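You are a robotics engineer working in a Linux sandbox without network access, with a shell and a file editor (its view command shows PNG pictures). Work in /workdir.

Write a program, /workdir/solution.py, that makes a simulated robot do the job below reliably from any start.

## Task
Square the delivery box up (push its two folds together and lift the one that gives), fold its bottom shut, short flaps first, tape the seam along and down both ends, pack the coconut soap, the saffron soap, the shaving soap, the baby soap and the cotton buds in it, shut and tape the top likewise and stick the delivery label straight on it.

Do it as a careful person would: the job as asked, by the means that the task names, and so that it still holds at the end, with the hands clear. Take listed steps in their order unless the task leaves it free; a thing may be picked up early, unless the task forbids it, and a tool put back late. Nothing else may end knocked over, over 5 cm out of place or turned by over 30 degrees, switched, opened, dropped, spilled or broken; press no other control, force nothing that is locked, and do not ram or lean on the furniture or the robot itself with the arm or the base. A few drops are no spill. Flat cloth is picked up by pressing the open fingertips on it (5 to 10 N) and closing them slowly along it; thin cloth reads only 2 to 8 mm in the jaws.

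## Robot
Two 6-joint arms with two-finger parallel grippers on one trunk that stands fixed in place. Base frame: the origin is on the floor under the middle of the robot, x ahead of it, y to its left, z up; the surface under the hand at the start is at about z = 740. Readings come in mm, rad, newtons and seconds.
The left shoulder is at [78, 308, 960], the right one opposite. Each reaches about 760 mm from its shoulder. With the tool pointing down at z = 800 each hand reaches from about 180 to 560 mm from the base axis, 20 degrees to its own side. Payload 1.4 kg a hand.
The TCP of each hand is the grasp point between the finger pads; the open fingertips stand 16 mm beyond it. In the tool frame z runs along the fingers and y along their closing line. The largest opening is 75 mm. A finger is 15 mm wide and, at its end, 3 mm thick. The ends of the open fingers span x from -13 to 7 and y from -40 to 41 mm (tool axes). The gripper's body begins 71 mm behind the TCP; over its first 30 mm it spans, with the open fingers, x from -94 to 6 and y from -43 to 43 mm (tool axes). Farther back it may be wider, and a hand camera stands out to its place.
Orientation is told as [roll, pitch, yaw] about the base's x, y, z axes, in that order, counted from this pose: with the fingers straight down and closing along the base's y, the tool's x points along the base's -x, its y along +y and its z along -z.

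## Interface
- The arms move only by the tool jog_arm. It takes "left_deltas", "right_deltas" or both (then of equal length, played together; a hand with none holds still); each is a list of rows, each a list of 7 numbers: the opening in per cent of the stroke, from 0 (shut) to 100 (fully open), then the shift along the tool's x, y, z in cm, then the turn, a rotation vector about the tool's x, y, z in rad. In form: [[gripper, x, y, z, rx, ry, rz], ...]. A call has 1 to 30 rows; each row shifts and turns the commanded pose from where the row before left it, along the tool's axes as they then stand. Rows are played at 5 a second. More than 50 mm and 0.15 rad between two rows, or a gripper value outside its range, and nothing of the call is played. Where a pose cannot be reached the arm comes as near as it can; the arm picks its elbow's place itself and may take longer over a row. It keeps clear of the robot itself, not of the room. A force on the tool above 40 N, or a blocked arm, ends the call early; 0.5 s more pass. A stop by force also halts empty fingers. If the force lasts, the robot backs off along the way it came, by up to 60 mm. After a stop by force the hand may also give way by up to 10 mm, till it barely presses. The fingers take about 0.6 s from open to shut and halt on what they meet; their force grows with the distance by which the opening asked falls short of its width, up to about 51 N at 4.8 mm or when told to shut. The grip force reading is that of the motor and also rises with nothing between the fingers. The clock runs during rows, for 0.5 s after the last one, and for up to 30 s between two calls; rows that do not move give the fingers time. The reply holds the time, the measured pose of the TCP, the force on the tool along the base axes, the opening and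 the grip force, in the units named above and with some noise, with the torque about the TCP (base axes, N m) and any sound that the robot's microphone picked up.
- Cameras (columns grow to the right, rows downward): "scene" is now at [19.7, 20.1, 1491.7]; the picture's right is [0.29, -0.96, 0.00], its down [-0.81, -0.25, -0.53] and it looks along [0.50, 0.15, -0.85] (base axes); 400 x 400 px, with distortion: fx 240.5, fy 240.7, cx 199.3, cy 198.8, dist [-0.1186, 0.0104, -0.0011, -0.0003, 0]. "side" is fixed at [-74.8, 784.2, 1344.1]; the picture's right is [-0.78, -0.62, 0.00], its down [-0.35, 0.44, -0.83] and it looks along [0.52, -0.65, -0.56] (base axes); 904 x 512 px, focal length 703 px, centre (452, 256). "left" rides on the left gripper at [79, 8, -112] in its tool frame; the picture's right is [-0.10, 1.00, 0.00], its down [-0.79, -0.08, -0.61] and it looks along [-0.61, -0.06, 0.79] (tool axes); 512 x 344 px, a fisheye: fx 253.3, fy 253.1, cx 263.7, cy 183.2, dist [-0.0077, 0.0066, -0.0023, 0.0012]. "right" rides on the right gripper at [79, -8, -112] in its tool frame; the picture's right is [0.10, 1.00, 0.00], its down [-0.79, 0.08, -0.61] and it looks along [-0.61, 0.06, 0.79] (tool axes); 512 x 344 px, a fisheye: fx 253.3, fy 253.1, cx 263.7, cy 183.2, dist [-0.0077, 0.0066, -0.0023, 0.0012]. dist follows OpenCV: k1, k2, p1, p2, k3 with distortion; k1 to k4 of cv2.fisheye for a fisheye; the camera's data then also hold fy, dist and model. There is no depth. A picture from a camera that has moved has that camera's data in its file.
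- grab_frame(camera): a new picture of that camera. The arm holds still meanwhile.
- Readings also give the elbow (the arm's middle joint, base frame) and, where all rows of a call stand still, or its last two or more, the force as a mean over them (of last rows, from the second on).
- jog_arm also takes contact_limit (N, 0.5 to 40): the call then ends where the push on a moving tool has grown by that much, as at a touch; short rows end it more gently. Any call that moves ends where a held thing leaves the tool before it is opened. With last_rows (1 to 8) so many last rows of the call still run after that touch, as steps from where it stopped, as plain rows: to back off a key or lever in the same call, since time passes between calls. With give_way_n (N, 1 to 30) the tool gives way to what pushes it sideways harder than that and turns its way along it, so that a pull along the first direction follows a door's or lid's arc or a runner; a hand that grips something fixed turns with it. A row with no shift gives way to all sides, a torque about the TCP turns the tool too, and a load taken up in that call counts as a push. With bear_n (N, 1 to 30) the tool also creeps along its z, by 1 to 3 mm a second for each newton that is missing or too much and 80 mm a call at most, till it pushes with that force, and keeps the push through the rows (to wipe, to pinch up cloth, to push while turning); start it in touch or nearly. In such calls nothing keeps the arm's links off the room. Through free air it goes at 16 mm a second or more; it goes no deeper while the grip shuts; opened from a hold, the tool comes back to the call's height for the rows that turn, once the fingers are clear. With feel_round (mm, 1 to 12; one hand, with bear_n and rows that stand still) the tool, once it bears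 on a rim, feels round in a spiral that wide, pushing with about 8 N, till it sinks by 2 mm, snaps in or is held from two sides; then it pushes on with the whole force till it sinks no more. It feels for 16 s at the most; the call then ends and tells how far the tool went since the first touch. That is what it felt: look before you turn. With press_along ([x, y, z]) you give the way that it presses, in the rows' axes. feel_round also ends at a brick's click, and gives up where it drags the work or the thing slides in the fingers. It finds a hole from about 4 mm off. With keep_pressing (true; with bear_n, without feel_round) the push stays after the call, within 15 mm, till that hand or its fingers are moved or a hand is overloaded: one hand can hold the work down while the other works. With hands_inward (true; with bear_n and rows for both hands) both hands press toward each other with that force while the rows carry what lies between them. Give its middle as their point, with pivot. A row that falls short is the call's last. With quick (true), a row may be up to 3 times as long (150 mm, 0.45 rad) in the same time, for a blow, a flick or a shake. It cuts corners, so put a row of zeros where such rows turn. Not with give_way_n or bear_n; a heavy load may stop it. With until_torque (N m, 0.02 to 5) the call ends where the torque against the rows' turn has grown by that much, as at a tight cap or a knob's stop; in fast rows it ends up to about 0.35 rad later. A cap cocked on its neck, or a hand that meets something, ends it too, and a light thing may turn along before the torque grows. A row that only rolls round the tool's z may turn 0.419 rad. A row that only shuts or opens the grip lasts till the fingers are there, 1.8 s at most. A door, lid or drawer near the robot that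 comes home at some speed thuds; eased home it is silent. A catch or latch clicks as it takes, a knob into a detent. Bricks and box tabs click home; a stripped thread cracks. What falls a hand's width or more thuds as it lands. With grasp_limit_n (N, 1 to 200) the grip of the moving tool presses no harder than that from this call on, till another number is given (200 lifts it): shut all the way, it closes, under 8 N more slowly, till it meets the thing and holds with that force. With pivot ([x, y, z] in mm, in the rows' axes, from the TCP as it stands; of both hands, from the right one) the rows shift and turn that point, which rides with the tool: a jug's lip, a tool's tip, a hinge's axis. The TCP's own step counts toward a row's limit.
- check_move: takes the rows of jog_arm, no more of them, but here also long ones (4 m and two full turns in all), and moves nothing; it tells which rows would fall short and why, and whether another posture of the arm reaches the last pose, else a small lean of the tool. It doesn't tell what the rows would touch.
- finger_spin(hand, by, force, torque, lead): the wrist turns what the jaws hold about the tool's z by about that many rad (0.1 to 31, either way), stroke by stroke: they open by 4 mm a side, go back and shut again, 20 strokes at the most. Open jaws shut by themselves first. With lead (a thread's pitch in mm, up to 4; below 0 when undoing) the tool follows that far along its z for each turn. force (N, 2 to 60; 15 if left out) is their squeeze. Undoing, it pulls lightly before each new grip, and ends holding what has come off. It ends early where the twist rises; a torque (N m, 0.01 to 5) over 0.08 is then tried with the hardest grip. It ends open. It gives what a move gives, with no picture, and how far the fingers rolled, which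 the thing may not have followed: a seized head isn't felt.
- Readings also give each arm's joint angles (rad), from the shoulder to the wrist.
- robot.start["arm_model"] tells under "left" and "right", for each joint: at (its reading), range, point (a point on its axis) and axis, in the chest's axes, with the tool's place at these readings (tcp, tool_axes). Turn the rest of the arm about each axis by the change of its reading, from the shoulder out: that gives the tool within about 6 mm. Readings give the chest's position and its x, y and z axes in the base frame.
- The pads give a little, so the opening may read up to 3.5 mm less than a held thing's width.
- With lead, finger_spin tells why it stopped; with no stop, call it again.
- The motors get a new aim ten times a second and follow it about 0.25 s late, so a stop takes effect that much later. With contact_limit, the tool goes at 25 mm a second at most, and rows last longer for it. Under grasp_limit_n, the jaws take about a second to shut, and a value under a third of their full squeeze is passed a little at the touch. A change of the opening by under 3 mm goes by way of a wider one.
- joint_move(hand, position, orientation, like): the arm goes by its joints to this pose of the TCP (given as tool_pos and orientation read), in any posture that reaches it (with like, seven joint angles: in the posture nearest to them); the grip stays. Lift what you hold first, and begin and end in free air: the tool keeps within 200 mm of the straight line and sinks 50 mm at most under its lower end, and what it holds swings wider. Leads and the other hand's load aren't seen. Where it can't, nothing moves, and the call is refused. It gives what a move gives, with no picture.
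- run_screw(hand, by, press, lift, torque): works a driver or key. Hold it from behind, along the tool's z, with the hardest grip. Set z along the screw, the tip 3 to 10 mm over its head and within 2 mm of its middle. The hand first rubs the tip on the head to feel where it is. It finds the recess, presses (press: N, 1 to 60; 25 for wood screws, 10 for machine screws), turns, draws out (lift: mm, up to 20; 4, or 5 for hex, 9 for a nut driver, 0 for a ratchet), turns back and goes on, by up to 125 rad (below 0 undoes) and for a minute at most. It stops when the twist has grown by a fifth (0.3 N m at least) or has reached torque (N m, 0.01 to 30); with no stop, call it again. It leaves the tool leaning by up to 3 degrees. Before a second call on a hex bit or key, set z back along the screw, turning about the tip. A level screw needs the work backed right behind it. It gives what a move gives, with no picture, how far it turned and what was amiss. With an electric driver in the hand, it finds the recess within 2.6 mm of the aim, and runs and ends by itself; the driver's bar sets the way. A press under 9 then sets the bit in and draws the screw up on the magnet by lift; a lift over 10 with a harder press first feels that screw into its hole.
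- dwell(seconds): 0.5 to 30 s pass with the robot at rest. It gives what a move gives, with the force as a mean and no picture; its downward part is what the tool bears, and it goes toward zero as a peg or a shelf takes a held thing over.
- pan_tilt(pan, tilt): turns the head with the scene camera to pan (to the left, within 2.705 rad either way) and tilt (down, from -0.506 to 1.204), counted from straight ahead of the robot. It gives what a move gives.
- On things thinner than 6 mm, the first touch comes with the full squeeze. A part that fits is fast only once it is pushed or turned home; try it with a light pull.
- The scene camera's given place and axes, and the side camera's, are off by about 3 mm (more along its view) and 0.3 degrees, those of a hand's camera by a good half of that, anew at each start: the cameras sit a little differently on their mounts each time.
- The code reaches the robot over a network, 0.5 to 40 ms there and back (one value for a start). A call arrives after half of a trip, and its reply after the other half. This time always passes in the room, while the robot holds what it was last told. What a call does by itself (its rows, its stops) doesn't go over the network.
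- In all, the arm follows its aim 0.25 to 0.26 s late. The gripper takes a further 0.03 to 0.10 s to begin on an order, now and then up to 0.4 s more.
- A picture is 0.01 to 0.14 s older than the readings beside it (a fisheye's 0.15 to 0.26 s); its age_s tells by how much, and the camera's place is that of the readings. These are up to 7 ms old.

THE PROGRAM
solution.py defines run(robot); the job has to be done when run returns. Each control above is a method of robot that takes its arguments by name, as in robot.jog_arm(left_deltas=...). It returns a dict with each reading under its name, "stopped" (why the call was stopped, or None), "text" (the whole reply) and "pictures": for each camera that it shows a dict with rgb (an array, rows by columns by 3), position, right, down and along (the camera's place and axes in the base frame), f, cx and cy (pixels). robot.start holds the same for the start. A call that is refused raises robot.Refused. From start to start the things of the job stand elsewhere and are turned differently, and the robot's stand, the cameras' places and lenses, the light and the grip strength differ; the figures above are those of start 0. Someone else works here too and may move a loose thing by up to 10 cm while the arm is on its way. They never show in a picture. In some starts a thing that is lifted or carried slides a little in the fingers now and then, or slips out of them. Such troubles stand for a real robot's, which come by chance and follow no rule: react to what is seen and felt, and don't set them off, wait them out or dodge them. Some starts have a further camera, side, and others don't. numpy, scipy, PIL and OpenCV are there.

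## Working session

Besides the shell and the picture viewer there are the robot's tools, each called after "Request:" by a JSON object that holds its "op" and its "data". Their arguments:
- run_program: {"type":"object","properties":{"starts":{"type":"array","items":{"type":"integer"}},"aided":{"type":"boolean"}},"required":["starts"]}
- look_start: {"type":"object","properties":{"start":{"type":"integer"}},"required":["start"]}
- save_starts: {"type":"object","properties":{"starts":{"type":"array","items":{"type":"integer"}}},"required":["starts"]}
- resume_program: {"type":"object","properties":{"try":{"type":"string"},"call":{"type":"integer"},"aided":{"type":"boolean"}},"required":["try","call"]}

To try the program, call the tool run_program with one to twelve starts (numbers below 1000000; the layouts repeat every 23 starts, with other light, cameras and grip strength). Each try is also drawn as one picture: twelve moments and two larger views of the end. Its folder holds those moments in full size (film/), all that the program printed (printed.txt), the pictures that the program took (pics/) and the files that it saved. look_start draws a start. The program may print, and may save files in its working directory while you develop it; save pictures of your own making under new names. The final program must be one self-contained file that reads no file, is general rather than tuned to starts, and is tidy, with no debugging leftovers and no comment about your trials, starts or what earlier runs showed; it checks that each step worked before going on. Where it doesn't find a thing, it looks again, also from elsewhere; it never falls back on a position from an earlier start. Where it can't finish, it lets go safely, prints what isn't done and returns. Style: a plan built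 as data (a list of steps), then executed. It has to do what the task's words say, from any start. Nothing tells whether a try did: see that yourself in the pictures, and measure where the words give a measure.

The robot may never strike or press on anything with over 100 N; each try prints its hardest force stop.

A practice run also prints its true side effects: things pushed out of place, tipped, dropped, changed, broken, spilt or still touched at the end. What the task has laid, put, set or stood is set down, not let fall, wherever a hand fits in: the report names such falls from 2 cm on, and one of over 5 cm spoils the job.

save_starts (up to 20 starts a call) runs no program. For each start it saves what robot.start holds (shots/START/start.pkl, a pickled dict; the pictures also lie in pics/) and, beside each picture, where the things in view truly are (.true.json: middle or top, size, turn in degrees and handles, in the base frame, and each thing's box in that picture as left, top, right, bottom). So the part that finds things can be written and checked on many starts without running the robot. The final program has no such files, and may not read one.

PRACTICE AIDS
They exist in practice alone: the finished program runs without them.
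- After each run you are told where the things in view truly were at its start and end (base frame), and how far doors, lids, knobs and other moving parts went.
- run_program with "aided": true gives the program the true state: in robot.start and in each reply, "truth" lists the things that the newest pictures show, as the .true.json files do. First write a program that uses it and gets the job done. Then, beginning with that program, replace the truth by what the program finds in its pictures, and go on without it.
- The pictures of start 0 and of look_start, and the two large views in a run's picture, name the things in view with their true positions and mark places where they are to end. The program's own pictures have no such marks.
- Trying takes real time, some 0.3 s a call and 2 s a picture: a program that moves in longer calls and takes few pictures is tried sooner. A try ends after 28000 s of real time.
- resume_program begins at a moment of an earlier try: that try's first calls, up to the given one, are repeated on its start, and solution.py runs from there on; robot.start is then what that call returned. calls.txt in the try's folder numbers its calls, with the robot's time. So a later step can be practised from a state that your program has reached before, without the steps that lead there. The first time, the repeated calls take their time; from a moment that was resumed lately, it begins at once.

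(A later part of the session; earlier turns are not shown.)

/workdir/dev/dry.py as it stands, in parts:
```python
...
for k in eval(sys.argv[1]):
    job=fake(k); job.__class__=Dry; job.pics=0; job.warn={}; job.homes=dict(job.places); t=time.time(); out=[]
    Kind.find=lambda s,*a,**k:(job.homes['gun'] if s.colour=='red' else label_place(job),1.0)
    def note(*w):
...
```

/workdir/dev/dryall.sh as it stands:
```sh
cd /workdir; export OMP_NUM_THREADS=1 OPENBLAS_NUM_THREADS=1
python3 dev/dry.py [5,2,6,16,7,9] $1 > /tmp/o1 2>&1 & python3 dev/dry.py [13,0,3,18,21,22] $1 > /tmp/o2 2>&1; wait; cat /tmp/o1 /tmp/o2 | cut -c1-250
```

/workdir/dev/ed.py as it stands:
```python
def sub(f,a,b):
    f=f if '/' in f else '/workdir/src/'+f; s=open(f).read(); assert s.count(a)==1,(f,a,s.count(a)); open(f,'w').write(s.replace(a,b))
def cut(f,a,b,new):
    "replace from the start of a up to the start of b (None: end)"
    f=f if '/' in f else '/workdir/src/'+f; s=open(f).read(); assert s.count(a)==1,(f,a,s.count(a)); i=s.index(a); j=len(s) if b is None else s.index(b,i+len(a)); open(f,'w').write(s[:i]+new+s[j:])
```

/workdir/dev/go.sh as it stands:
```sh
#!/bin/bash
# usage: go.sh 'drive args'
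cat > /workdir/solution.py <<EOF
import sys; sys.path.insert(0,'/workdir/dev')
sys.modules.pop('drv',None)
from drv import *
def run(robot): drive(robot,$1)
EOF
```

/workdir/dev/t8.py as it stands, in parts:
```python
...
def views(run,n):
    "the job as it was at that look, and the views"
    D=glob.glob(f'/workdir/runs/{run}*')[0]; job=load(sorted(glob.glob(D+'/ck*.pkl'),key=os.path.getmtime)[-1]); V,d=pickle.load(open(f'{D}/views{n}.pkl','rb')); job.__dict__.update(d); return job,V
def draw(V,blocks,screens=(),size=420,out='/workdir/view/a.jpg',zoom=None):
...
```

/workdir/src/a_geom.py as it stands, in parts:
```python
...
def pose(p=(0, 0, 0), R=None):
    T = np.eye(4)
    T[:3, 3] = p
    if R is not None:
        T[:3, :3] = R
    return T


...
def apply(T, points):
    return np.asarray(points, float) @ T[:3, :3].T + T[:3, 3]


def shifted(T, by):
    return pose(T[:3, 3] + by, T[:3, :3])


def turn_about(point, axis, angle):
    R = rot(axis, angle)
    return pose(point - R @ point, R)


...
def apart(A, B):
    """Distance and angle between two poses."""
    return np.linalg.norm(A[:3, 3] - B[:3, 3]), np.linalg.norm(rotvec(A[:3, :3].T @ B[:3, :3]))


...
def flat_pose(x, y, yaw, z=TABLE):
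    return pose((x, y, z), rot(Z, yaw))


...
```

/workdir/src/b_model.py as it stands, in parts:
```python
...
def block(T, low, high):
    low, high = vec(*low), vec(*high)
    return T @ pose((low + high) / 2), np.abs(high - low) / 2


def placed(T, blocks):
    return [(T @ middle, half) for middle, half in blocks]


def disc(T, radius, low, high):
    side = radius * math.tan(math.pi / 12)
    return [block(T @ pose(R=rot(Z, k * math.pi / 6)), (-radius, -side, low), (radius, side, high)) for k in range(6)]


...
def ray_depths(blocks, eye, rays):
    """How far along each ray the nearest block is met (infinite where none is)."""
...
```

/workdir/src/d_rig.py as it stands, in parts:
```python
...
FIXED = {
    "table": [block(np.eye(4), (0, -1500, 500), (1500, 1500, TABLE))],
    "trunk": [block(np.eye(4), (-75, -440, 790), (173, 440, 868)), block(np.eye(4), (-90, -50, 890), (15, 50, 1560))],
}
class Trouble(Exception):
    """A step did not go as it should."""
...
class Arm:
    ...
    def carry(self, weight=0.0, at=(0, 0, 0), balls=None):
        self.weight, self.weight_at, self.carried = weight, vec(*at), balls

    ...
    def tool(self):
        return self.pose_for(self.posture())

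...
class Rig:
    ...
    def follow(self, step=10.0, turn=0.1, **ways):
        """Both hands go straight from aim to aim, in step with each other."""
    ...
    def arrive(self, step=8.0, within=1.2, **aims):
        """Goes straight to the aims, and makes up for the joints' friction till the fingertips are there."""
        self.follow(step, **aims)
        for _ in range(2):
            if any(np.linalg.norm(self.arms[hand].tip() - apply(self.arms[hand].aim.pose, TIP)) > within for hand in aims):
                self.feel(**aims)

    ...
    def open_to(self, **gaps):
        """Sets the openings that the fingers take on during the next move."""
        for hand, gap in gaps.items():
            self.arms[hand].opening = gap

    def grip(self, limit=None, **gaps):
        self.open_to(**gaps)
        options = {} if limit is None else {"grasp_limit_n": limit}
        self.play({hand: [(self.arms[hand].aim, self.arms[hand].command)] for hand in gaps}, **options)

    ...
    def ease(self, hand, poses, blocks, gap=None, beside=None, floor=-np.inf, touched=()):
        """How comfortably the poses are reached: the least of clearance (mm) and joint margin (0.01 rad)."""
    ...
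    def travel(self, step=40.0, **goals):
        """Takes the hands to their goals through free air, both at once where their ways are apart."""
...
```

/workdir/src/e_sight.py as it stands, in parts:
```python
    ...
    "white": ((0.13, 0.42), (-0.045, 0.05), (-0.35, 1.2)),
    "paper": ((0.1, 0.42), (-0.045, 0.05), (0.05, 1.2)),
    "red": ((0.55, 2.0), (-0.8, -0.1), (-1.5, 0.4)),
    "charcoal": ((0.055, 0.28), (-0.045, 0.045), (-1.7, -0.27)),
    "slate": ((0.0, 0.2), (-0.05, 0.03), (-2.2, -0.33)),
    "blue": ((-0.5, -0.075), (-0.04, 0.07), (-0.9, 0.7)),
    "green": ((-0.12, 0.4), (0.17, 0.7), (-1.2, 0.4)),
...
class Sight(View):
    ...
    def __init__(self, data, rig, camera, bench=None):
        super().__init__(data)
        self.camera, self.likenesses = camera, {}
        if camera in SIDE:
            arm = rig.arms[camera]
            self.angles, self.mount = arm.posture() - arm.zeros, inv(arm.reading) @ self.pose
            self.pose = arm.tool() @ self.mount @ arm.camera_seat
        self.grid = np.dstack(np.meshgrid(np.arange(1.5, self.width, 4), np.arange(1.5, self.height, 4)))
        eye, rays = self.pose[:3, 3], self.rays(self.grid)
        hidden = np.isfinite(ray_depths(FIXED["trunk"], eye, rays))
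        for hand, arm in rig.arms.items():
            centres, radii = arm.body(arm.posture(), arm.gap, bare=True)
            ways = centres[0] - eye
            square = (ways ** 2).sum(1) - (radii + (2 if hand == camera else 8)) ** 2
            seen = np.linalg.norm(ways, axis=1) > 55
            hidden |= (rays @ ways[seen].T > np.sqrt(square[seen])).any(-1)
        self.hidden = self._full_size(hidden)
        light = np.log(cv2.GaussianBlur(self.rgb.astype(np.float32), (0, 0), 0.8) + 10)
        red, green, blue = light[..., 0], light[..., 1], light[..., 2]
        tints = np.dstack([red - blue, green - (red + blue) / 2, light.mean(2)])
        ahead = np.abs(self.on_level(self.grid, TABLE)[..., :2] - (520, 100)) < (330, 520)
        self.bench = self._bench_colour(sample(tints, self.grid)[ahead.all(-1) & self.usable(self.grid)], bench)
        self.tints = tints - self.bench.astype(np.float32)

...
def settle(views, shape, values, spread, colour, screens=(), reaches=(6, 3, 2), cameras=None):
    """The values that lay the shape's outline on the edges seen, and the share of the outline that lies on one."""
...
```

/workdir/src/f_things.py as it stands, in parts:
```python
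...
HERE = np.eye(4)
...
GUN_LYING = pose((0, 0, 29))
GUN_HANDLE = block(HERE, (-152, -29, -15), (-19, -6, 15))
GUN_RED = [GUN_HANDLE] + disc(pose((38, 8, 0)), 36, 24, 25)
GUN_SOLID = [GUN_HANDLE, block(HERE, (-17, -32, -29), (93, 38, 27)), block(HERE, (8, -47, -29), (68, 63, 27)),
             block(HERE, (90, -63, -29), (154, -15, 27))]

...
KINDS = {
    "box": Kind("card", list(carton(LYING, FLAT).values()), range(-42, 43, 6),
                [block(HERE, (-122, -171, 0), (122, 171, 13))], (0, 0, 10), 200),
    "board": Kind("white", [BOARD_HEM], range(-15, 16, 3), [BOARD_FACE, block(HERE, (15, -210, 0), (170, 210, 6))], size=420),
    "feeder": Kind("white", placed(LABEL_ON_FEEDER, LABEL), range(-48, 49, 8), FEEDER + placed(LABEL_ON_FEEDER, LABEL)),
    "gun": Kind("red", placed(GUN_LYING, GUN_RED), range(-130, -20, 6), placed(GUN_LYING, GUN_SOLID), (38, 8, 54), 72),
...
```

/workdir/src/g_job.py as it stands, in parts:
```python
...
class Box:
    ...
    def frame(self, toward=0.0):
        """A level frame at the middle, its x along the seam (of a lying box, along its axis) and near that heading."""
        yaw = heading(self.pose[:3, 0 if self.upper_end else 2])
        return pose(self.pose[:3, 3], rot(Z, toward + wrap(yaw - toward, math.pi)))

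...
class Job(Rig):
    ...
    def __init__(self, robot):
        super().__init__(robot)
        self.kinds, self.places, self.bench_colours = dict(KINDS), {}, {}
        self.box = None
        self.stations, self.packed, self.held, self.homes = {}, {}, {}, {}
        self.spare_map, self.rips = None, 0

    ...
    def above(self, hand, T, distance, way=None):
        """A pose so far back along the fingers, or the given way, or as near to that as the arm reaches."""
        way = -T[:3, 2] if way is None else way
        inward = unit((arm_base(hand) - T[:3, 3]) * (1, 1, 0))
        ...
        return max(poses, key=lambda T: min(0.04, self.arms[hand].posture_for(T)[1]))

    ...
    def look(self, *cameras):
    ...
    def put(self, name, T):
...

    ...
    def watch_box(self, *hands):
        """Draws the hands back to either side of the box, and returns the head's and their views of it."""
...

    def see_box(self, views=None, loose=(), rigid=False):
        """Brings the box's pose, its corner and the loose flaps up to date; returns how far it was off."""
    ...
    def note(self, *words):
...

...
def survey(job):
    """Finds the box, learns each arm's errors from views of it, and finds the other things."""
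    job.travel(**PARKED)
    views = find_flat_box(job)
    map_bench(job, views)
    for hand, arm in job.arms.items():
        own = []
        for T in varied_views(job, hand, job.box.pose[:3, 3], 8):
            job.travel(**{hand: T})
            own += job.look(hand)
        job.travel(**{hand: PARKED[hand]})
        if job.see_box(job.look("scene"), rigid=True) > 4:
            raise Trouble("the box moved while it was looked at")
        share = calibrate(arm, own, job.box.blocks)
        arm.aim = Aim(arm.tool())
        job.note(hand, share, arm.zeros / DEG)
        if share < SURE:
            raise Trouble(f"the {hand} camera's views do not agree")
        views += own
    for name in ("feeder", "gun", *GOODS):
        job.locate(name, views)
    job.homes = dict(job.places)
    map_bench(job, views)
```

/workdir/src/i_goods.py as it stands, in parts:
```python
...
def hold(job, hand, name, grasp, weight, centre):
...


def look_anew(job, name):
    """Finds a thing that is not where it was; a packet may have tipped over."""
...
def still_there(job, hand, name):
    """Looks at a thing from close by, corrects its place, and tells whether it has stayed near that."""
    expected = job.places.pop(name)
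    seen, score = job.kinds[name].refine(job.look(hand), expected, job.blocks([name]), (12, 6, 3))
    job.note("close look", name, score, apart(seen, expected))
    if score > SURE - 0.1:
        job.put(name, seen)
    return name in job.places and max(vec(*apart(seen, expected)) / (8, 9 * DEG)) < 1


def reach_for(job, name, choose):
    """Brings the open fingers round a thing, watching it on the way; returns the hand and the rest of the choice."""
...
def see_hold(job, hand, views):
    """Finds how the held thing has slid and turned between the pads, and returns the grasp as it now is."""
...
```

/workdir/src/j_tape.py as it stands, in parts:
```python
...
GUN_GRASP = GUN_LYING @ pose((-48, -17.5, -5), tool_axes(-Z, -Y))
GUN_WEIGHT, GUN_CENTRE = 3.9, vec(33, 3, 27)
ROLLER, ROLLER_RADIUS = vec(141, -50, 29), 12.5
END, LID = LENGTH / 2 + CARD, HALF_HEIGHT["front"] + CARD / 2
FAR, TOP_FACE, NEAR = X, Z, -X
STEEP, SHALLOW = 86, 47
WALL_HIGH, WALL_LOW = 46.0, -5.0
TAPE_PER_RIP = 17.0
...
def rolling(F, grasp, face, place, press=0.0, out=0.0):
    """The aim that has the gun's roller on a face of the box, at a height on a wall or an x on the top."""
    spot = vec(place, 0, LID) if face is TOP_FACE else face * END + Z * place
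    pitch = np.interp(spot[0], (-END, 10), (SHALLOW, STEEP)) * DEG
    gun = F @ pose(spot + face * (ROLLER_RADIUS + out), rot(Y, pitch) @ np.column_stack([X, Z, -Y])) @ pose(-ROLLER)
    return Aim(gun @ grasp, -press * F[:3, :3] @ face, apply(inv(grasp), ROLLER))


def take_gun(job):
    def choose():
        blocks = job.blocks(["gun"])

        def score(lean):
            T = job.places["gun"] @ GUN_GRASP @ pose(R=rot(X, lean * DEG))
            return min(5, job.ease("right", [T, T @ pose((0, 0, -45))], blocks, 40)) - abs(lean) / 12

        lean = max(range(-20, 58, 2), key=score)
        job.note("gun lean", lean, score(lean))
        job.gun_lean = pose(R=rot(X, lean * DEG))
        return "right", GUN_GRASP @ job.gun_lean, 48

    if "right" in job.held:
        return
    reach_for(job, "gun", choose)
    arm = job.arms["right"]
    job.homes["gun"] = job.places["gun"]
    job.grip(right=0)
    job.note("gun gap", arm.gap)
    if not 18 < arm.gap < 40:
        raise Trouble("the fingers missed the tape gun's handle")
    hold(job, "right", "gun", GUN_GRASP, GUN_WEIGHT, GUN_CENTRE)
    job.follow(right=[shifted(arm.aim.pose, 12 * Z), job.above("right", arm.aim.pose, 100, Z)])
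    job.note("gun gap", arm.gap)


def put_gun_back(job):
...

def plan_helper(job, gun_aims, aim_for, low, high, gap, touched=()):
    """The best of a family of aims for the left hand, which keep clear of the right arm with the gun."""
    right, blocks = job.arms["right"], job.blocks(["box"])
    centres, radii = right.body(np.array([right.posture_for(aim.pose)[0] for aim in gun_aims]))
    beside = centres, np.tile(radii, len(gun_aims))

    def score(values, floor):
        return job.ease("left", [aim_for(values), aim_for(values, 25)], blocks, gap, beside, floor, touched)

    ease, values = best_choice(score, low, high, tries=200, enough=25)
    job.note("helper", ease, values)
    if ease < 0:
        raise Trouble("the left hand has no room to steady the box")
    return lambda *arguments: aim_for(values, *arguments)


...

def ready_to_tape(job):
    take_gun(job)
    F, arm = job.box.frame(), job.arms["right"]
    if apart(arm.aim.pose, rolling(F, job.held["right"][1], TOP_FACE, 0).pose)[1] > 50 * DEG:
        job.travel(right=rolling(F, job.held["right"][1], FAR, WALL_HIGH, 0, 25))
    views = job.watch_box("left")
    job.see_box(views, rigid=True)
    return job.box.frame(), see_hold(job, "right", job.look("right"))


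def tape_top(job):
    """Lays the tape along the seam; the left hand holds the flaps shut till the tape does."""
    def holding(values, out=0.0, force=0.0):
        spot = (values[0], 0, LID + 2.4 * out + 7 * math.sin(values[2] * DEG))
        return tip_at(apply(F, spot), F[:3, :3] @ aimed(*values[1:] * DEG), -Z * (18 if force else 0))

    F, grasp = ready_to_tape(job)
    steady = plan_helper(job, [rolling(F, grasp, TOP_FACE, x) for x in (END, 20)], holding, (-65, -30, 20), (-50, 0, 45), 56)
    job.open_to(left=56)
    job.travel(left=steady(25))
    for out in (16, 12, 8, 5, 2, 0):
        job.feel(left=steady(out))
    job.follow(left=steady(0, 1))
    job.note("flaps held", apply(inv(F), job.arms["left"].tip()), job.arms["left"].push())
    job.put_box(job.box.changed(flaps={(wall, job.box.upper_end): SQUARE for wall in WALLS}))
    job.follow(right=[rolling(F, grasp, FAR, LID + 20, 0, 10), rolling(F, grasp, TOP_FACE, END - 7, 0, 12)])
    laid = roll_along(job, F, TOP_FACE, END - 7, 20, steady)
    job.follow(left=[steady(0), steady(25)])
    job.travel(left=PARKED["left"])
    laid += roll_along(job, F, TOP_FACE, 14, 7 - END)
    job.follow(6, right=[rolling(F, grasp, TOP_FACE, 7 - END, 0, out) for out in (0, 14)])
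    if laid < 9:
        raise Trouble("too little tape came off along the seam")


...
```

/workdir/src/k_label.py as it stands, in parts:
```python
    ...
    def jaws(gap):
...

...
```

Request:
{"op": "resume_program", "data": {"try": "064_start0", "call": 187, "aided": true}}

```text
start 0: the program ran to its end; ended at 552 s after 112 calls; force stops 0; side effects: order carton back bottom is still touched; order carton front bottom is still touched; order gun is still touched; picture: runs/065_start0/film.png
truly, at the start (base frame, mm): delivery box middle [358.0, 175.0, 742.0], turned -89.0 degrees; coconut soap middle [277.0, 392.0, 766.0], turned -56.0 degrees; delivery box inside top [313.0, 174.0, 813.0], turned -89.0 degrees; saffron soap middle [357.0, 453.0, 766.0], turned -81.0 degrees; shaving soap middle [365.0, 361.0, 760.0], turned 25.0 degrees; baby soap middle [513.0, 462.0, 764.0], turned 101.0 degrees; cotton buds middle [598.0, 399.0, 762.0], turned 103.0 degrees; delivery label middle [360.0, -126.0, 815.0], turned -88.0 degrees; delivery box back bottom flap middle [273.0, 34.0, 751.0], turned to 0.0 degrees (shut 90.0, open 0.0); delivery box back wall middle [359.0, 35.0, 751.0], turned to 178.0 degrees (shut 90.0, open 0.0); display hook middle [352.0, 542.0, 751.0], turned -87.0 degrees; delivery box front bottom flap middle [271.0, 174.0, 742.0], turned to 0.0 degrees (shut 90.0, open 0.0); label feeder middle [398.0, -125.0, 777.0], turned -88.0 degrees; delivery box back top flap middle [446.0, 36.0, 751.0], turned to 0.0 degrees (shut 90.0, open 0.0); red price ticket middle [465.0, 535.0, 755.0], turned -87.0 degrees; delivery box left bottom flap middle [275.0, 204.0, 748.0], turned to 0.0 degrees (shut 90.0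, open 0.0)
truly, at the end (base frame, mm): delivery box middle [396.0, 42.0, 863.0], turned 3.0 degrees; coconut soap middle [294.0, 470.0, 766.0], turned 83.0 degrees; delivery box inside top [391.0, 114.0, 908.0], turned 3.0 degrees; saffron soap middle [357.0, 453.0, 766.0], turned -81.0 degrees; shaving soap middle [411.0, 494.0, 760.0], turned -58.0 degrees; baby soap middle [513.0, 462.0, 764.0], turned 101.0 degrees; cotton buds middle [598.0, 399.0, 762.0], turned 103.0 degrees; delivery label middle [360.0, -126.0, 815.0], turned -88.0 degrees; delivery box left bottom flap middle [327.0, 109.0, 909.0], turned to 90.0 degrees (shut 90.0, open 0.0); delivery box front bottom flap middle [393.0, 78.0, 914.0], turned to 89.0 degrees (shut 90.0, open 0.0); delivery box left wall middle [292.0, 108.0, 861.0], turned to 88.6 degrees (shut 90.0, open 0.0); red tape gun middle [578.0, 121.0, 1045.0], turned -40.0 degrees; delivery box back bottom flap middle [392.0, 150.0, 914.0], turned to 90.3 degrees (shut 90.0, open 0.0); delivery box back wall middle [391.0, 186.0, 863.0], turned to 91.4 degrees (shut 90.0, open 0.0); delivery box right bottom flap middle [459.0, 119.0, 911.0], turned to 90.0 degrees (shut 90.0, open 0.0); delivery box left top flap middle [294.0, 108.0, 779.0], turned to 1.3 degrees (shut 90.0, open 0.0)
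truly, parts that move: delivery box back bottom flap turns from 90 (shut) to 0 (open) degrees: 0 at the start, -1.7 to 90.3 on the way, 90.3 at the end; delivery box back wall turns from 90 (shut) to 0 (open) degrees: 178 at the start, 45 to 178 on the way, 91.4 at the end; delivery box front bottom flap turns from 90 (shut) to 0 (open) degrees: 0 at the start, 0 to 90.3 on the way, 89 at the end; delivery box back top flap turns from 90 (shut) to 0 (open) degrees: 0 at the start, -0.1 to 0.2 on the way, 0 at the end; delivery box left bottom flap turns from 90 (shut) to 0 (open) degrees: 0 at the start, 0 to 141.3 on the way, 90 at the end; delivery box left wall turns from 90 (shut) to 0 (open) degrees: 2 at the start, 2 to 135 on the way, 88.6 at the end; delivery box left top flap turns from 90 (shut) to 0 (open) degrees: 0 at the start, 0 to 1.5 on the way, 1.3 at the end; delivery box front top flap turns from 90 (shut) to 0 (open) degrees: 0 at the start, 0 to 0.9 on the way, 0.6 at the end
299 TROUBLE the right hand cannot reach [ 537.  149. 1119.] tape_top:155 follow:186 order:104
FAILED step 8 call 299:
```

```bash
cd /workdir; cat runs/065*/log.txt | grep -v " fold [0-9]\|cpu"
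```

```text
STEP 5 call 187 t 341: fold the bottom's short flaps 
   200 short by -0.77 
   208 box 0.88 [1 0 0 91 0 87 0 87] | err [4 0 1] r=86 l=85 c=90 
STEP 6 call 208 t 386: fold the bottom's long flaps 
   208 swing (-24 -9 28 -7 28 28 -124 -40) left 
   225 box 0.89 [0 1 1 87 0 87 0 87] | err [4 1 1] r=86 l=85 c=88 
   235 short by 3.6 
   243 box 0.91 [1 1 0 88 54 87 54 87] | err [3 1 1] f=53 r=88 b=53 l=88 c=89 
STEP 7 call 243 t 470: tape the bottom seam down its far end 
   243 gun lean 22 0.03 
   247 close look gun 0.73 (1.6 0.03) | err [3 3] -1 
   252 close look gun 0.61 (1.8 0.01) | err [4 2] 0 
   257 close look gun 0.47 (2.0 0.03) | err [4 0] 2 
   258 gun gap 22 
   259 gun gap 22 
   264 box 0.83 [1 3 2 88] | err [4 1 1] f=53 r=88 b=53 l=88 c=89 
   266 hold gun 0.45 [-0.24 -0.29 -3.4] [0.07 1.4 -0.98] 
   266 helper 66 [-1.4 36 41] 
   283 rolled [1.0 0.00 0.00] 3 3 [105 1.3 43] 
STEP 8 call 284 t 528: tape the bottom seam along 
   289 box 0.87 [-8 -5 4 88] | err [3 3 1] f=53 r=88 b=53 l=88 c=89 
   291 hold gun 0.57 [-4.0 -0.33 -13] [0.43 -10 -0.13] 
   291 helper 46 [-65 -5.6 43] 
   299 flaps held [-67 -6.5 59] [1.2 0.66 -19] 
   299 TROUBLE the right hand cannot reach [ 537.  149. 1119.] tape_top:155 follow:186 order:104 
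FAILED step 8 call 299: Trouble('the right hand cannot reach [ 537.  149. 1119.]') attempt:218 tape_top:155 follow:186 order:104 
```

```bash
cd /workdir; export OMP_NUM_THREADS=1 OPENBLAS_NUM_THREADS=1; cat > /tmp/a.py <<'E'
import sys; sys.path.insert(0,'/workdir/dev')
from t8 import *
j0,V0=views('065',289); job,V=views('065',291); T=job.arms['right'].tool()@inv(GUN_GRASP)
draw(V0+V,placed(T,KINDS['gun'].seen),size=480)
E
python3 /tmp/a.py
```

```text
(no output)
```

View /workdir/view/a.jpg

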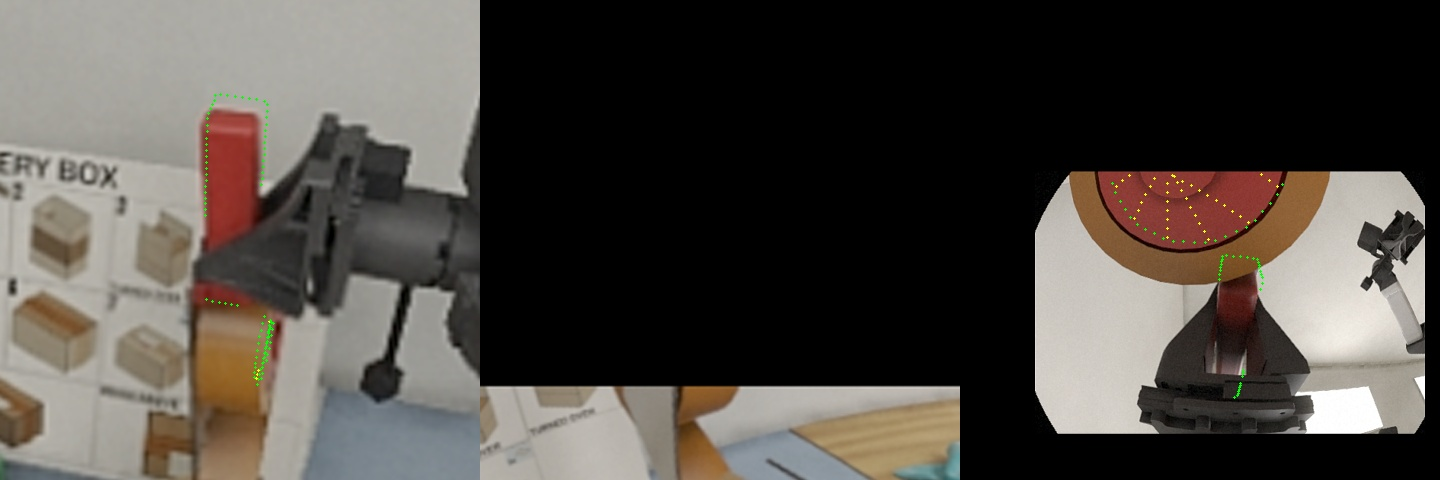

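```bash
cd /workdir; export OMP_NUM_THREADS=1 OPENBLAS_NUM_THREADS=1; cat > /tmp/a.py <<'E'
import sys; sys.path.insert(0,'/workdir/dev')
from t8 import *
V=[]
for n in (247,252,257): job,v=views('065',n); V+=v
P=views('065',243)[0].places['gun']
def shape(v): return placed(P@flat_pose(v[0],v[1],v[2],0)@GUN_LYING,[block(HERE,(-152+v[3],-29-v[4],-15),(-19,-6+v[4],15+v[5]))]+disc(pose((38,8+v[6],0)),36+v[7],24+v[8],25+v[8]))
v,s=settle(V,shape,np.zeros(9),vec(9,9,.1,3,3,3,3,3,3),'red',reaches=(12,8,5,3)); print(v.round(2),s)
draw(V,shape(v),size=460,zoom=1.1)
E
python3 /tmp/a.py
```

```text
[-0.38 -1.83 -0.03  2.08 -2.47  2.27  4.08  0.69  0.55] 0.6176470588235294
```

View /workdir/view/a.jpg

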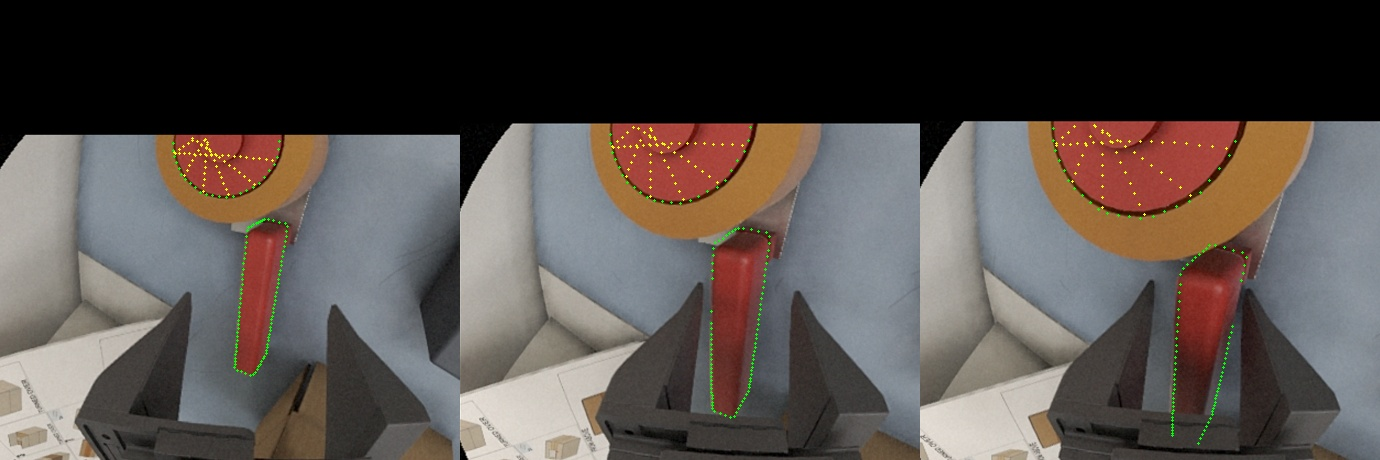

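```bash
cd /workdir; export OMP_NUM_THREADS=1 OPENBLAS_NUM_THREADS=1; PYTHONPATH=dev python3 - <<'E'
from ed import *
sub('f_things.py','GUN_RED = [GUN_HANDLE] + disc(pose((38, 8, 0)), 36, 24, 25)','GUN_RED = [block(HERE, (-151, -27.5, -14), (-20, -7.5, 14.5))] + disc(pose((38, 8, 0)), 36.5, 24.5, 25.5)')
sub('f_things.py','GUN_HANDLE = block(HERE, (-152, -29, -15), (-19, -6, 15))\n','')
sub('f_things.py','''[GUN_HANDLE, block(HERE, (-17, -32, -29), (93, 38, 27)), block(HERE, (8, -47, -29), (68, 63, 27)),
             block''','''[block(HERE, (-152, -29, -15), (-19, -6, 15)), block(HERE, (-17, -32, -29), (93, 38, 27)),
             block(HERE, (8, -47, -29), (68, 63, 27)), block''')
sub('e_sight.py','''        hidden = np.isfinite(ray_depths(FIXED["trunk"], eye, rays))
''','''        palms = [block(arm.tool(), (-94, -46, -100), (6, 46, -61)) for arm in rig.arms.values()]
        hidden = np.isfinite(ray_depths(FIXED["trunk"] + palms, eye, rays))
''')
sub('e_sight.py','''    "paper": ((0.1, 0.42), (-0.045, 0.05), (0.05, 1.2)),\n''','')
sub('e_sight.py','''    "slate": ((0.0, 0.2), (-0.05, 0.03), (-2.2, -0.33)),\n''','')
sub('i_goods.py','if score > SURE - 0.1:','if score > 0.38:')
sub('j_tape.py','STEEP, SHALLOW = 86, 47\n','')
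sub('j_tape.py','''    pitch = np.interp(spot[0], (-END, 10), (SHALLOW, STEEP)) * DEG
''','''    pitch = (np.interp(place, (20, 75), (86, 74)) if face is FAR else np.interp(spot[0], (-END, 15, END), (47, 86, 72))) * DEG
''')
cut('j_tape.py','def ready_to_tape','def tape_top','''def ready_to_tape(job):
    """Takes the gun if need be; returns the box's frame, and the usual grasp shifted to where the roller truly is."""
    for _ in range(3):
        take_gun(job)
        F, arm = job.box.frame(), job.arms["right"]
        if apart(arm.aim.pose, rolling(F, GUN_GRASP, TOP_FACE, 0).pose)[1] > 50 * DEG:
            job.travel(right=rolling(F, GUN_GRASP, FAR, WALL_HIGH, 0, 25))
        views = job.watch_box("left")
        job.see_box(views, rigid=True)
        grasp = see_hold(job, "right", views + job.look("right"))
        if apart(grasp, GUN_GRASP)[1] < 9 * DEG:
            return job.box.frame(), shifted(GUN_GRASP, ROLLER - apply(GUN_GRASP @ inv(grasp), ROLLER))
        put_gun_back(job)
    raise Trouble("the tape gun does not stay straight in the fingers")


''')
E
cat > /tmp/a.py <<'E'
import sys; sys.path.insert(0,'/workdir/dev')
from t8 import *
for a in (264,289):
  j0,V0=views('065',a); job,V=views('065',a+2); job.kinds['gun']=KINDS['gun']; job.held['right']=('gun',GUN_GRASP)
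  for i in range(2): g=see_hold(job,'right',V0+V); print(apply(job.arms['right'].tool()@inv(g),(0,0,29))-job.off)
E
python3 /tmp/a.py;  dev/go.sh "ck=('065',7),keep=True,hook=lambda j:j.kinds.update(gun=KINDS['gun'])"
```

```text
   266 hold gun 0.64 [2.4 -0.13 -3.3] [-0.95 3.8 -0.68]
[ 593.96189048  104.73134541 1039.67881594]
   266 hold gun 0.60 [-0.12 -0.10 -0.10] [-1.0 0.13 0.10]
[ 594.16991707  104.83395435 1039.79928491]
   291 hold gun 0.65 [2.2 -0.12 -2.2] [-1.2 3.8 -1.5]
[ 581.23028284  119.6581908  1048.33881105]
   291 hold gun 0.62 [0.27 0.06 -0.05] [-0.71 0.51 0.15]
[ 581.17780572  119.40588096 1048.09638472]
```

Request:
{"op": "resume_program", "data": {"try": "065_start0", "call": 243, "aided": true}}

```text
start 0: the program ran to its end; ended at 650 s after 133 calls; force stops 0; side effects: none; picture: runs/066_start0/film.png
truly, at the start (base frame, mm): delivery box middle [358.0, 175.0, 742.0], turned -89.0 degrees; coconut soap middle [277.0, 392.0, 766.0], turned -56.0 degrees; delivery box inside top [313.0, 174.0, 813.0], turned -89.0 degrees; saffron soap middle [357.0, 453.0, 766.0], turned -81.0 degrees; shaving soap middle [365.0, 361.0, 760.0], turned 25.0 degrees; baby soap middle [513.0, 462.0, 764.0], turned 101.0 degrees; cotton buds middle [598.0, 399.0, 762.0], turned 103.0 degrees; delivery label middle [360.0, -126.0, 815.0], turned -88.0 degrees; delivery box back bottom flap middle [273.0, 34.0, 751.0], turned to 0.0 degrees (shut 90.0, open 0.0); delivery box back wall middle [359.0, 35.0, 751.0], turned to 178.0 degrees (shut 90.0, open 0.0); display hook middle [352.0, 542.0, 751.0], turned -87.0 degrees; delivery box front bottom flap middle [271.0, 174.0, 742.0], turned to 0.0 degrees (shut 90.0, open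 0.0); label feeder middle [398.0, -125.0, 777.0], turned -88.0 degrees; delivery box back top flap middle [446.0, 36.0, 751.0], turned to 0.0 degrees (shut 90.0, open 0.0); red price ticket middle [465.0, 535.0, 755.0], turned -87.0 degrees; delivery box left bottom flap middle [275.0, 204.0, 748.0], turned to 0.0 degrees (shut 90.0, open 0.0)
truly, at the end (base frame, mm): delivery box middle [395.0, 40.0, 861.0], turned 2.0 degrees; coconut soap middle [294.0, 470.0, 766.0], turned 83.0 degrees; delivery box inside top [393.0, 112.0, 906.0], turned 2.0 degrees; saffron soap middle [357.0, 453.0, 766.0], turned -81.0 degrees; shaving soap middle [411.0, 494.0, 760.0], turned -58.0 degrees; baby soap middle [513.0, 462.0, 764.0], turned 101.0 degrees; cotton buds middle [598.0, 399.0, 762.0], turned 103.0 degrees; delivery label middle [360.0, -126.0, 815.0], turned -88.0 degrees; delivery box right wall middle [497.0, 115.0, 861.0], turned to 88.2 degrees (shut 90.0, open 0.0); delivery box right bottom flap middle [461.0, 115.0, 908.0], turned to 90.0 degrees (shut 90.0, open 0.0); red tape gun middle [600.0, -84.0, 769.0], turned -77.0 degrees; delivery box front bottom flap middle [394.0, 76.0, 912.0], turned to 90.3 degrees (shut 90.0, open 0.0); delivery box back bottom flap middle [396.0, 148.0, 912.0], turned to 90.1 degrees (shut 90.0, open 0.0); delivery box right top flap middle [496.0, 115.0, 779.0], turned to 0.0 degrees (shut 90.0, open 0.0); delivery box back wall middle [395.0, 184.0, 861.0], turned to 91.8 degrees (shut 90.0, open 0.0); label feeder middle [398.0, -125.0, 777.0], turned -88.0 degrees
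truly, parts that move: delivery box back bottom flap turns from 90 (shut) to 0 (open) degrees: 0 at the start, -1.7 to 90.3 on the way, 90.1 at the end; delivery box back wall turns from 90 (shut) to 0 (open) degrees: 178 at the start, 89.4 to 178 on the way, 91.8 at the end; delivery box front bottom flap turns from 90 (shut) to 0 (open) degrees: 0 at the start, 0 to 90.4 on the way, 90.3 at the end; delivery box back top flap turns from 90 (shut) to 0 (open) degrees: 0 at the start, -0.1 to 1.1 on the way, 1.1 at the end; delivery box left bottom flap turns from 90 (shut) to 0 (open) degrees: 0 at the start, 0 to 141.3 on the way, 90 at the end; delivery box right bottom flap turns from 90 (shut) to 0 (open) degrees: 0 at the start, 0 to 142.2 on the way, 90 at the end; delivery box left wall turns from 90 (shut) to 0 (open) degrees: 90.1 at the start, 87.5 to 90.6 on the way, 88.2 at the end; delivery box right wall turns from 90 (shut) to 0 (open) degrees: 90.1 at the start, 87.5 to 90.6 on the way, 88.2 at the end
376 TROUBLE the tape gun is not back in its place put_gun_back:72
FAILED step 10 call 376:
```

```bash
cd /workdir; cat runs/066*/log.txt | grep -v " fold [0-9]\|cpu\|close look"
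```

```text
STEP 7 call 243 t 470: tape the bottom seam down its far end 
   243 gun lean 22 0.03 
   258 gun gap 22 
   259 gun gap 22 
   264 box 0.79 [1 2 1 88] | err [4 3 1] f=53 r=88 b=53 l=88 c=89 
   266 hold gun 0.75 [1.1 -0.05 -0.43] [-0.97 2.0 -1.5] 
   266 helper 66 [-1.4 36 41] 
   283 rolled [1.0 0.00 0.00] 3 3 [105 0.89 43] 
STEP 8 call 284 t 528: tape the bottom seam along 
   289 box 0.90 [-9 -6 2 88] | err [5 2 1] f=53 r=88 b=53 l=88 c=89 
   291 hold gun 0.66 [0.47 0.09 -0.42] [-0.42 -0.24 -0.69] 
   291 helper 39 [-65 -5.6 43] 
   299 flaps held [-66 -7.0 58] [0.42 1.0 -18] 
   316 rolled [0.00 0.00 1.0] 5 5 [21 2.1 68] 
   340 rolled [0.00 0.00 1.0] 7 7 [-93 3.7 71] 
STEP 9 call 341 t 599: tape the bottom seam down its near end 
   345 box 0.82 [-2 2 0 88] | err [5 2 1] f=90 r=90 b=90 l=90 c=88 
   347 hold gun 0.50 [0.49 0.06 -4.1] [-0.08 -0.32 1.4] 
   347 helper 39 [15 43 25] 
   364 rolled [-1.0 -0.00 -0.00] 3 3 [-111 -0.44 -4.2] 
  ! 366 jog_arm ['heard: snap'] 
STEP 10 call 366 t 633: put the tape gun back 
   376 gun back 0.00 (958 1.3) 
   376 TROUBLE the tape gun is not back in its place put_gun_back:72 
FAILED step 10 call 376: Trouble('the tape gun is not back in its place') attempt:218 put_gun_back:72 
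```

```bash
cd /workdir; export OMP_NUM_THREADS=1 OPENBLAS_NUM_THREADS=1; PYTHONPATH=dev python3 - <<'E'
from ed import *
cut('j_tape.py','def take_gun','def plan_helper','''def gun_lean(job, place):
    """How far the hand has to lean about the handle to reach the gun there."""
    blocks = job.blocks(["gun"])

    def score(lean):
        T = place @ GUN_GRASP @ pose(R=rot(X, lean))
        return min(5, job.ease("right", [T, T @ pose((0, 0, -45))], blocks, 40)) - 5 * abs(lean)

    return max(np.arange(-20, 58, 2) * DEG, key=score)


def take_gun(job):
    """Grips the gun's handle; the gun comes round square to the jaws as they shut."""
    def choose():
        return "right", GUN_GRASP @ pose(R=rot(X, gun_lean(job, job.places["gun"]))), 48

    if "right" in job.held:
        return
    arm, left_at = job.arms["right"], job.places.get("gun")
    reach_for(job, "gun", choose)
    if left_at is not None and apart(left_at, job.places["gun"])[0] > 20:
        job.gun_home = job.places["gun"]
    job.note("gun lean", gun_lean(job, job.places["gun"]) / DEG)
    job.grip(right=0)
    if not 18 < arm.gap < 40:
        raise Trouble("the fingers missed the tape gun's handle")
    hold(job, "right", "gun", GUN_GRASP, GUN_WEIGHT, GUN_CENTRE)
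    job.follow(right=[job.above("right", arm.aim.pose, rise, Z) for rise in (15, 100)])
    job.note("gun gap", arm.gap)


def lay_gun_down(job):
    """Stands the gun on its edge, and lets it roll flat between the loosening jaws."""
    arm, grasp, lean = job.arms["right"], job.held["right"][1], gun_lean(job, job.gun_home)

    def tilted(loose):
        edge = vec(0, -math.copysign(63, lean), 0)
        return job.gun_home @ turn_about(edge, X, lean - loose) @ grasp @ pose(R=rot(X, loose))

    job.travel(right=job.above("right", tilted(0), 90, Z))
    job.arrive(right=shifted(tilted(0), 3 * Z))
    arm.carry()
    job.follow(right=tilted(0))
    del job.held["right"]
    for loose in np.linspace(0, lean, int(abs(lean) / (14 * DEG)) + 1)[1:]:
        job.open_to(right=22 * math.cos(loose) + 26 * abs(math.sin(loose)))
        job.follow(4, right=tilted(loose))
    job.grip(right=48)
    job.put("gun", job.gun_home)
    job.follow(right=job.above("right", arm.aim.pose, 90))
    job.grip(right=STROKE)
    still_there(job, "right", "gun")


def put_gun_back(job):
    for _ in range(3):
        if "right" in job.held:
            lay_gun_down(job)
        if "gun" not in job.places:
            look_anew(job, "gun")
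        if max(vec(*apart(job.places["gun"], job.gun_home)) / (30, 18 * DEG)) < 1:
            return
        take_gun(job)
    raise Trouble("the tape gun is not back in its place")


''')
sub('g_job.py','''        self.stations, self.packed, self.held, self.homes = {}, {}, {}, {}
        self.spare_map, self.rips = None, 0''','''        self.stations, self.packed, self.held = {}, {}, {}
        self.spare_map, self.gun_home, self.rips = None, None, 0''')
sub('g_job.py','job.homes = dict(job.places)','job.gun_home = job.places["gun"]')
sub('dev/dry.py','job.homes=dict(job.places)','job.gun_home=job.places["gun"]')
sub('dev/dry.py',"job.homes['gun']","job.gun_home")
E
python3 dev/dry.py [6,16];  dev/go.sh "ck=('066',10),keep=True,hook=lambda j:setattr(j,'gun_home',j.homes['gun'])"
```

```text
6 FAILED step 10: Trouble('the right hand cannot reach [ 753. -146.  774.]') put_gun_back:82 lay_gun_down:71 follow:186 order:104
16 FAILED step 10: Trouble('the right hand cannot reach [ 730. -145.  778.]') put_gun_back:82 lay_gun_down:71 follow:186 order:104
```

Request:
{"op": "resume_program", "data": {"try": "066_start0", "call": 366, "aided": true}}

```text
start 0: the program ran to its end; ended at 643 s after 5 calls; force stops 0; side effects: order gun is still touched; picture: runs/067_start0/film.png
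truly, at the start (base frame, mm): delivery box middle [358.0, 175.0, 742.0], turned -89.0 degrees; coconut soap middle [277.0, 392.0, 766.0], turned -56.0 degrees; delivery box inside top [313.0, 174.0, 813.0], turned -89.0 degrees; saffron soap middle [357.0, 453.0, 766.0], turned -81.0 degrees; shaving soap middle [365.0, 361.0, 760.0], turned 25.0 degrees; baby soap middle [513.0, 462.0, 764.0], turned 101.0 degrees; cotton buds middle [598.0, 399.0, 762.0], turned 103.0 degrees; delivery label middle [360.0, -126.0, 815.0], turned -88.0 degrees; delivery box back bottom flap middle [273.0, 34.0, 751.0], turned to 0.0 degrees (shut 90.0, open 0.0); delivery box back wall middle [359.0, 35.0, 751.0], turned to 178.0 degrees (shut 90.0, open 0.0); display hook middle [352.0, 542.0, 751.0], turned -87.0 degrees; delivery box front bottom flap middle [271.0, 174.0, 742.0], turned to 0.0 degrees (shut 90.0, open 0.0); label feeder middle [398.0, -125.0, 777.0], turned -88.0 degrees; delivery box back top flap middle [446.0, 36.0, 751.0], turned to 0.0 degrees (shut 90.0, open 0.0); red price ticket middle [465.0, 535.0, 755.0], turned -87.0 degrees; delivery box left bottom flap middle [275.0, 204.0, 748.0], turned to 0.0 degrees (shut 90.0, open 0.0)
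truly, at the end (base frame, mm): delivery box middle [395.0, 40.0, 861.0], turned 2.0 degrees; coconut soap middle [294.0, 470.0, 766.0], turned 83.0 degrees; delivery box inside top [393.0, 112.0, 906.0], turned 2.0 degrees; saffron soap middle [357.0, 453.0, 766.0], turned -81.0 degrees; shaving soap middle [411.0, 494.0, 760.0], turned -58.0 degrees; baby soap middle [513.0, 462.0, 764.0], turned 101.0 degrees; cotton buds middle [598.0, 399.0, 762.0], turned 103.0 degrees; delivery label middle [360.0, -126.0, 815.0], turned -88.0 degrees; delivery box right bottom flap middle [461.0, 115.0, 908.0], turned to 90.0 degrees (shut 90.0, open 0.0); red tape gun middle [594.0, -94.0, 777.0], turned -77.0 degrees; delivery box front bottom flap middle [394.0, 76.0, 912.0], turned to 90.3 degrees (shut 90.0, open 0.0); delivery box back bottom flap middle [396.0, 148.0, 912.0], turned to 90.1 degrees (shut 90.0, open 0.0); delivery box back wall middle [395.0, 184.0, 861.0], turned to 91.8 degrees (shut 90.0, open 0.0); label feeder middle [398.0, -125.0, 777.0], turned -88.0 degrees; delivery box front top flap middle [395.0, 40.0, 775.0], turned to 0.7 degrees (shut 90.0, open 0.0); delivery box left bottom flap middle [329.0, 109.0, 908.0], turned to 90.0 degrees (shut 90.0, open 0.0)
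truly, parts that move: delivery box back bottom flap turns from 90 (shut) to 0 (open) degrees: 0 at the start, 0 to 90.3 on the way, 90.1 at the end; delivery box back wall turns from 90 (shut) to 0 (open) degrees: 178 at the start, 91.1 to 178 on the way, 91.8 at the end; delivery box front bottom flap turns from 90 (shut) to 0 (open) degrees: 0 at the start, 0 to 90.4 on the way, 90.3 at the end; delivery box back top flap turns from 90 (shut) to 0 (open) degrees: 0 at the start, 0 to 1.1 on the way, 1.1 at the end; delivery box left bottom flap turns from 90 (shut) to 0 (open) degrees: 0 at the start, 0 to 90.1 on the way, 90 at the end; delivery box left wall turns from 90 (shut) to 0 (open) degrees: 88.9 at the start, 88.2 to 88.9 on the way, 88.2 at the end; delivery box right bottom flap turns from 90 (shut) to 0 (open) degrees: 87.8 at the start, 87.8 to 90 on the way, 90 at the end; delivery box front top flap turns from 90 (shut) to 0 (open) degrees: 0.7 at the start, 0.1 to 0.7 on the way, 0.7 at the end
371 TROUBLE the right hand cannot reach [574. -38. 759.] put_gun_back:82 lay_gun_down:71 follow:186 order:104
FAILED step 10 call 371:
```

```bash
cd /workdir; cat runs/067*/log.txt | grep -v " fold [0-9]\|cpu\|close look"
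```

```text
STEP 10 call 366 t 633: put the tape gun back 
   371 TROUBLE the right hand cannot reach [574. -38. 759.] put_gun_back:82 lay_gun_down:71 follow:186 order:104 
FAILED step 10 call 371: Trouble('the right hand cannot reach [574. -38. 759.]') attempt:218 put_gun_back:82 lay_gun_down:71 follow:186 order:104 
```

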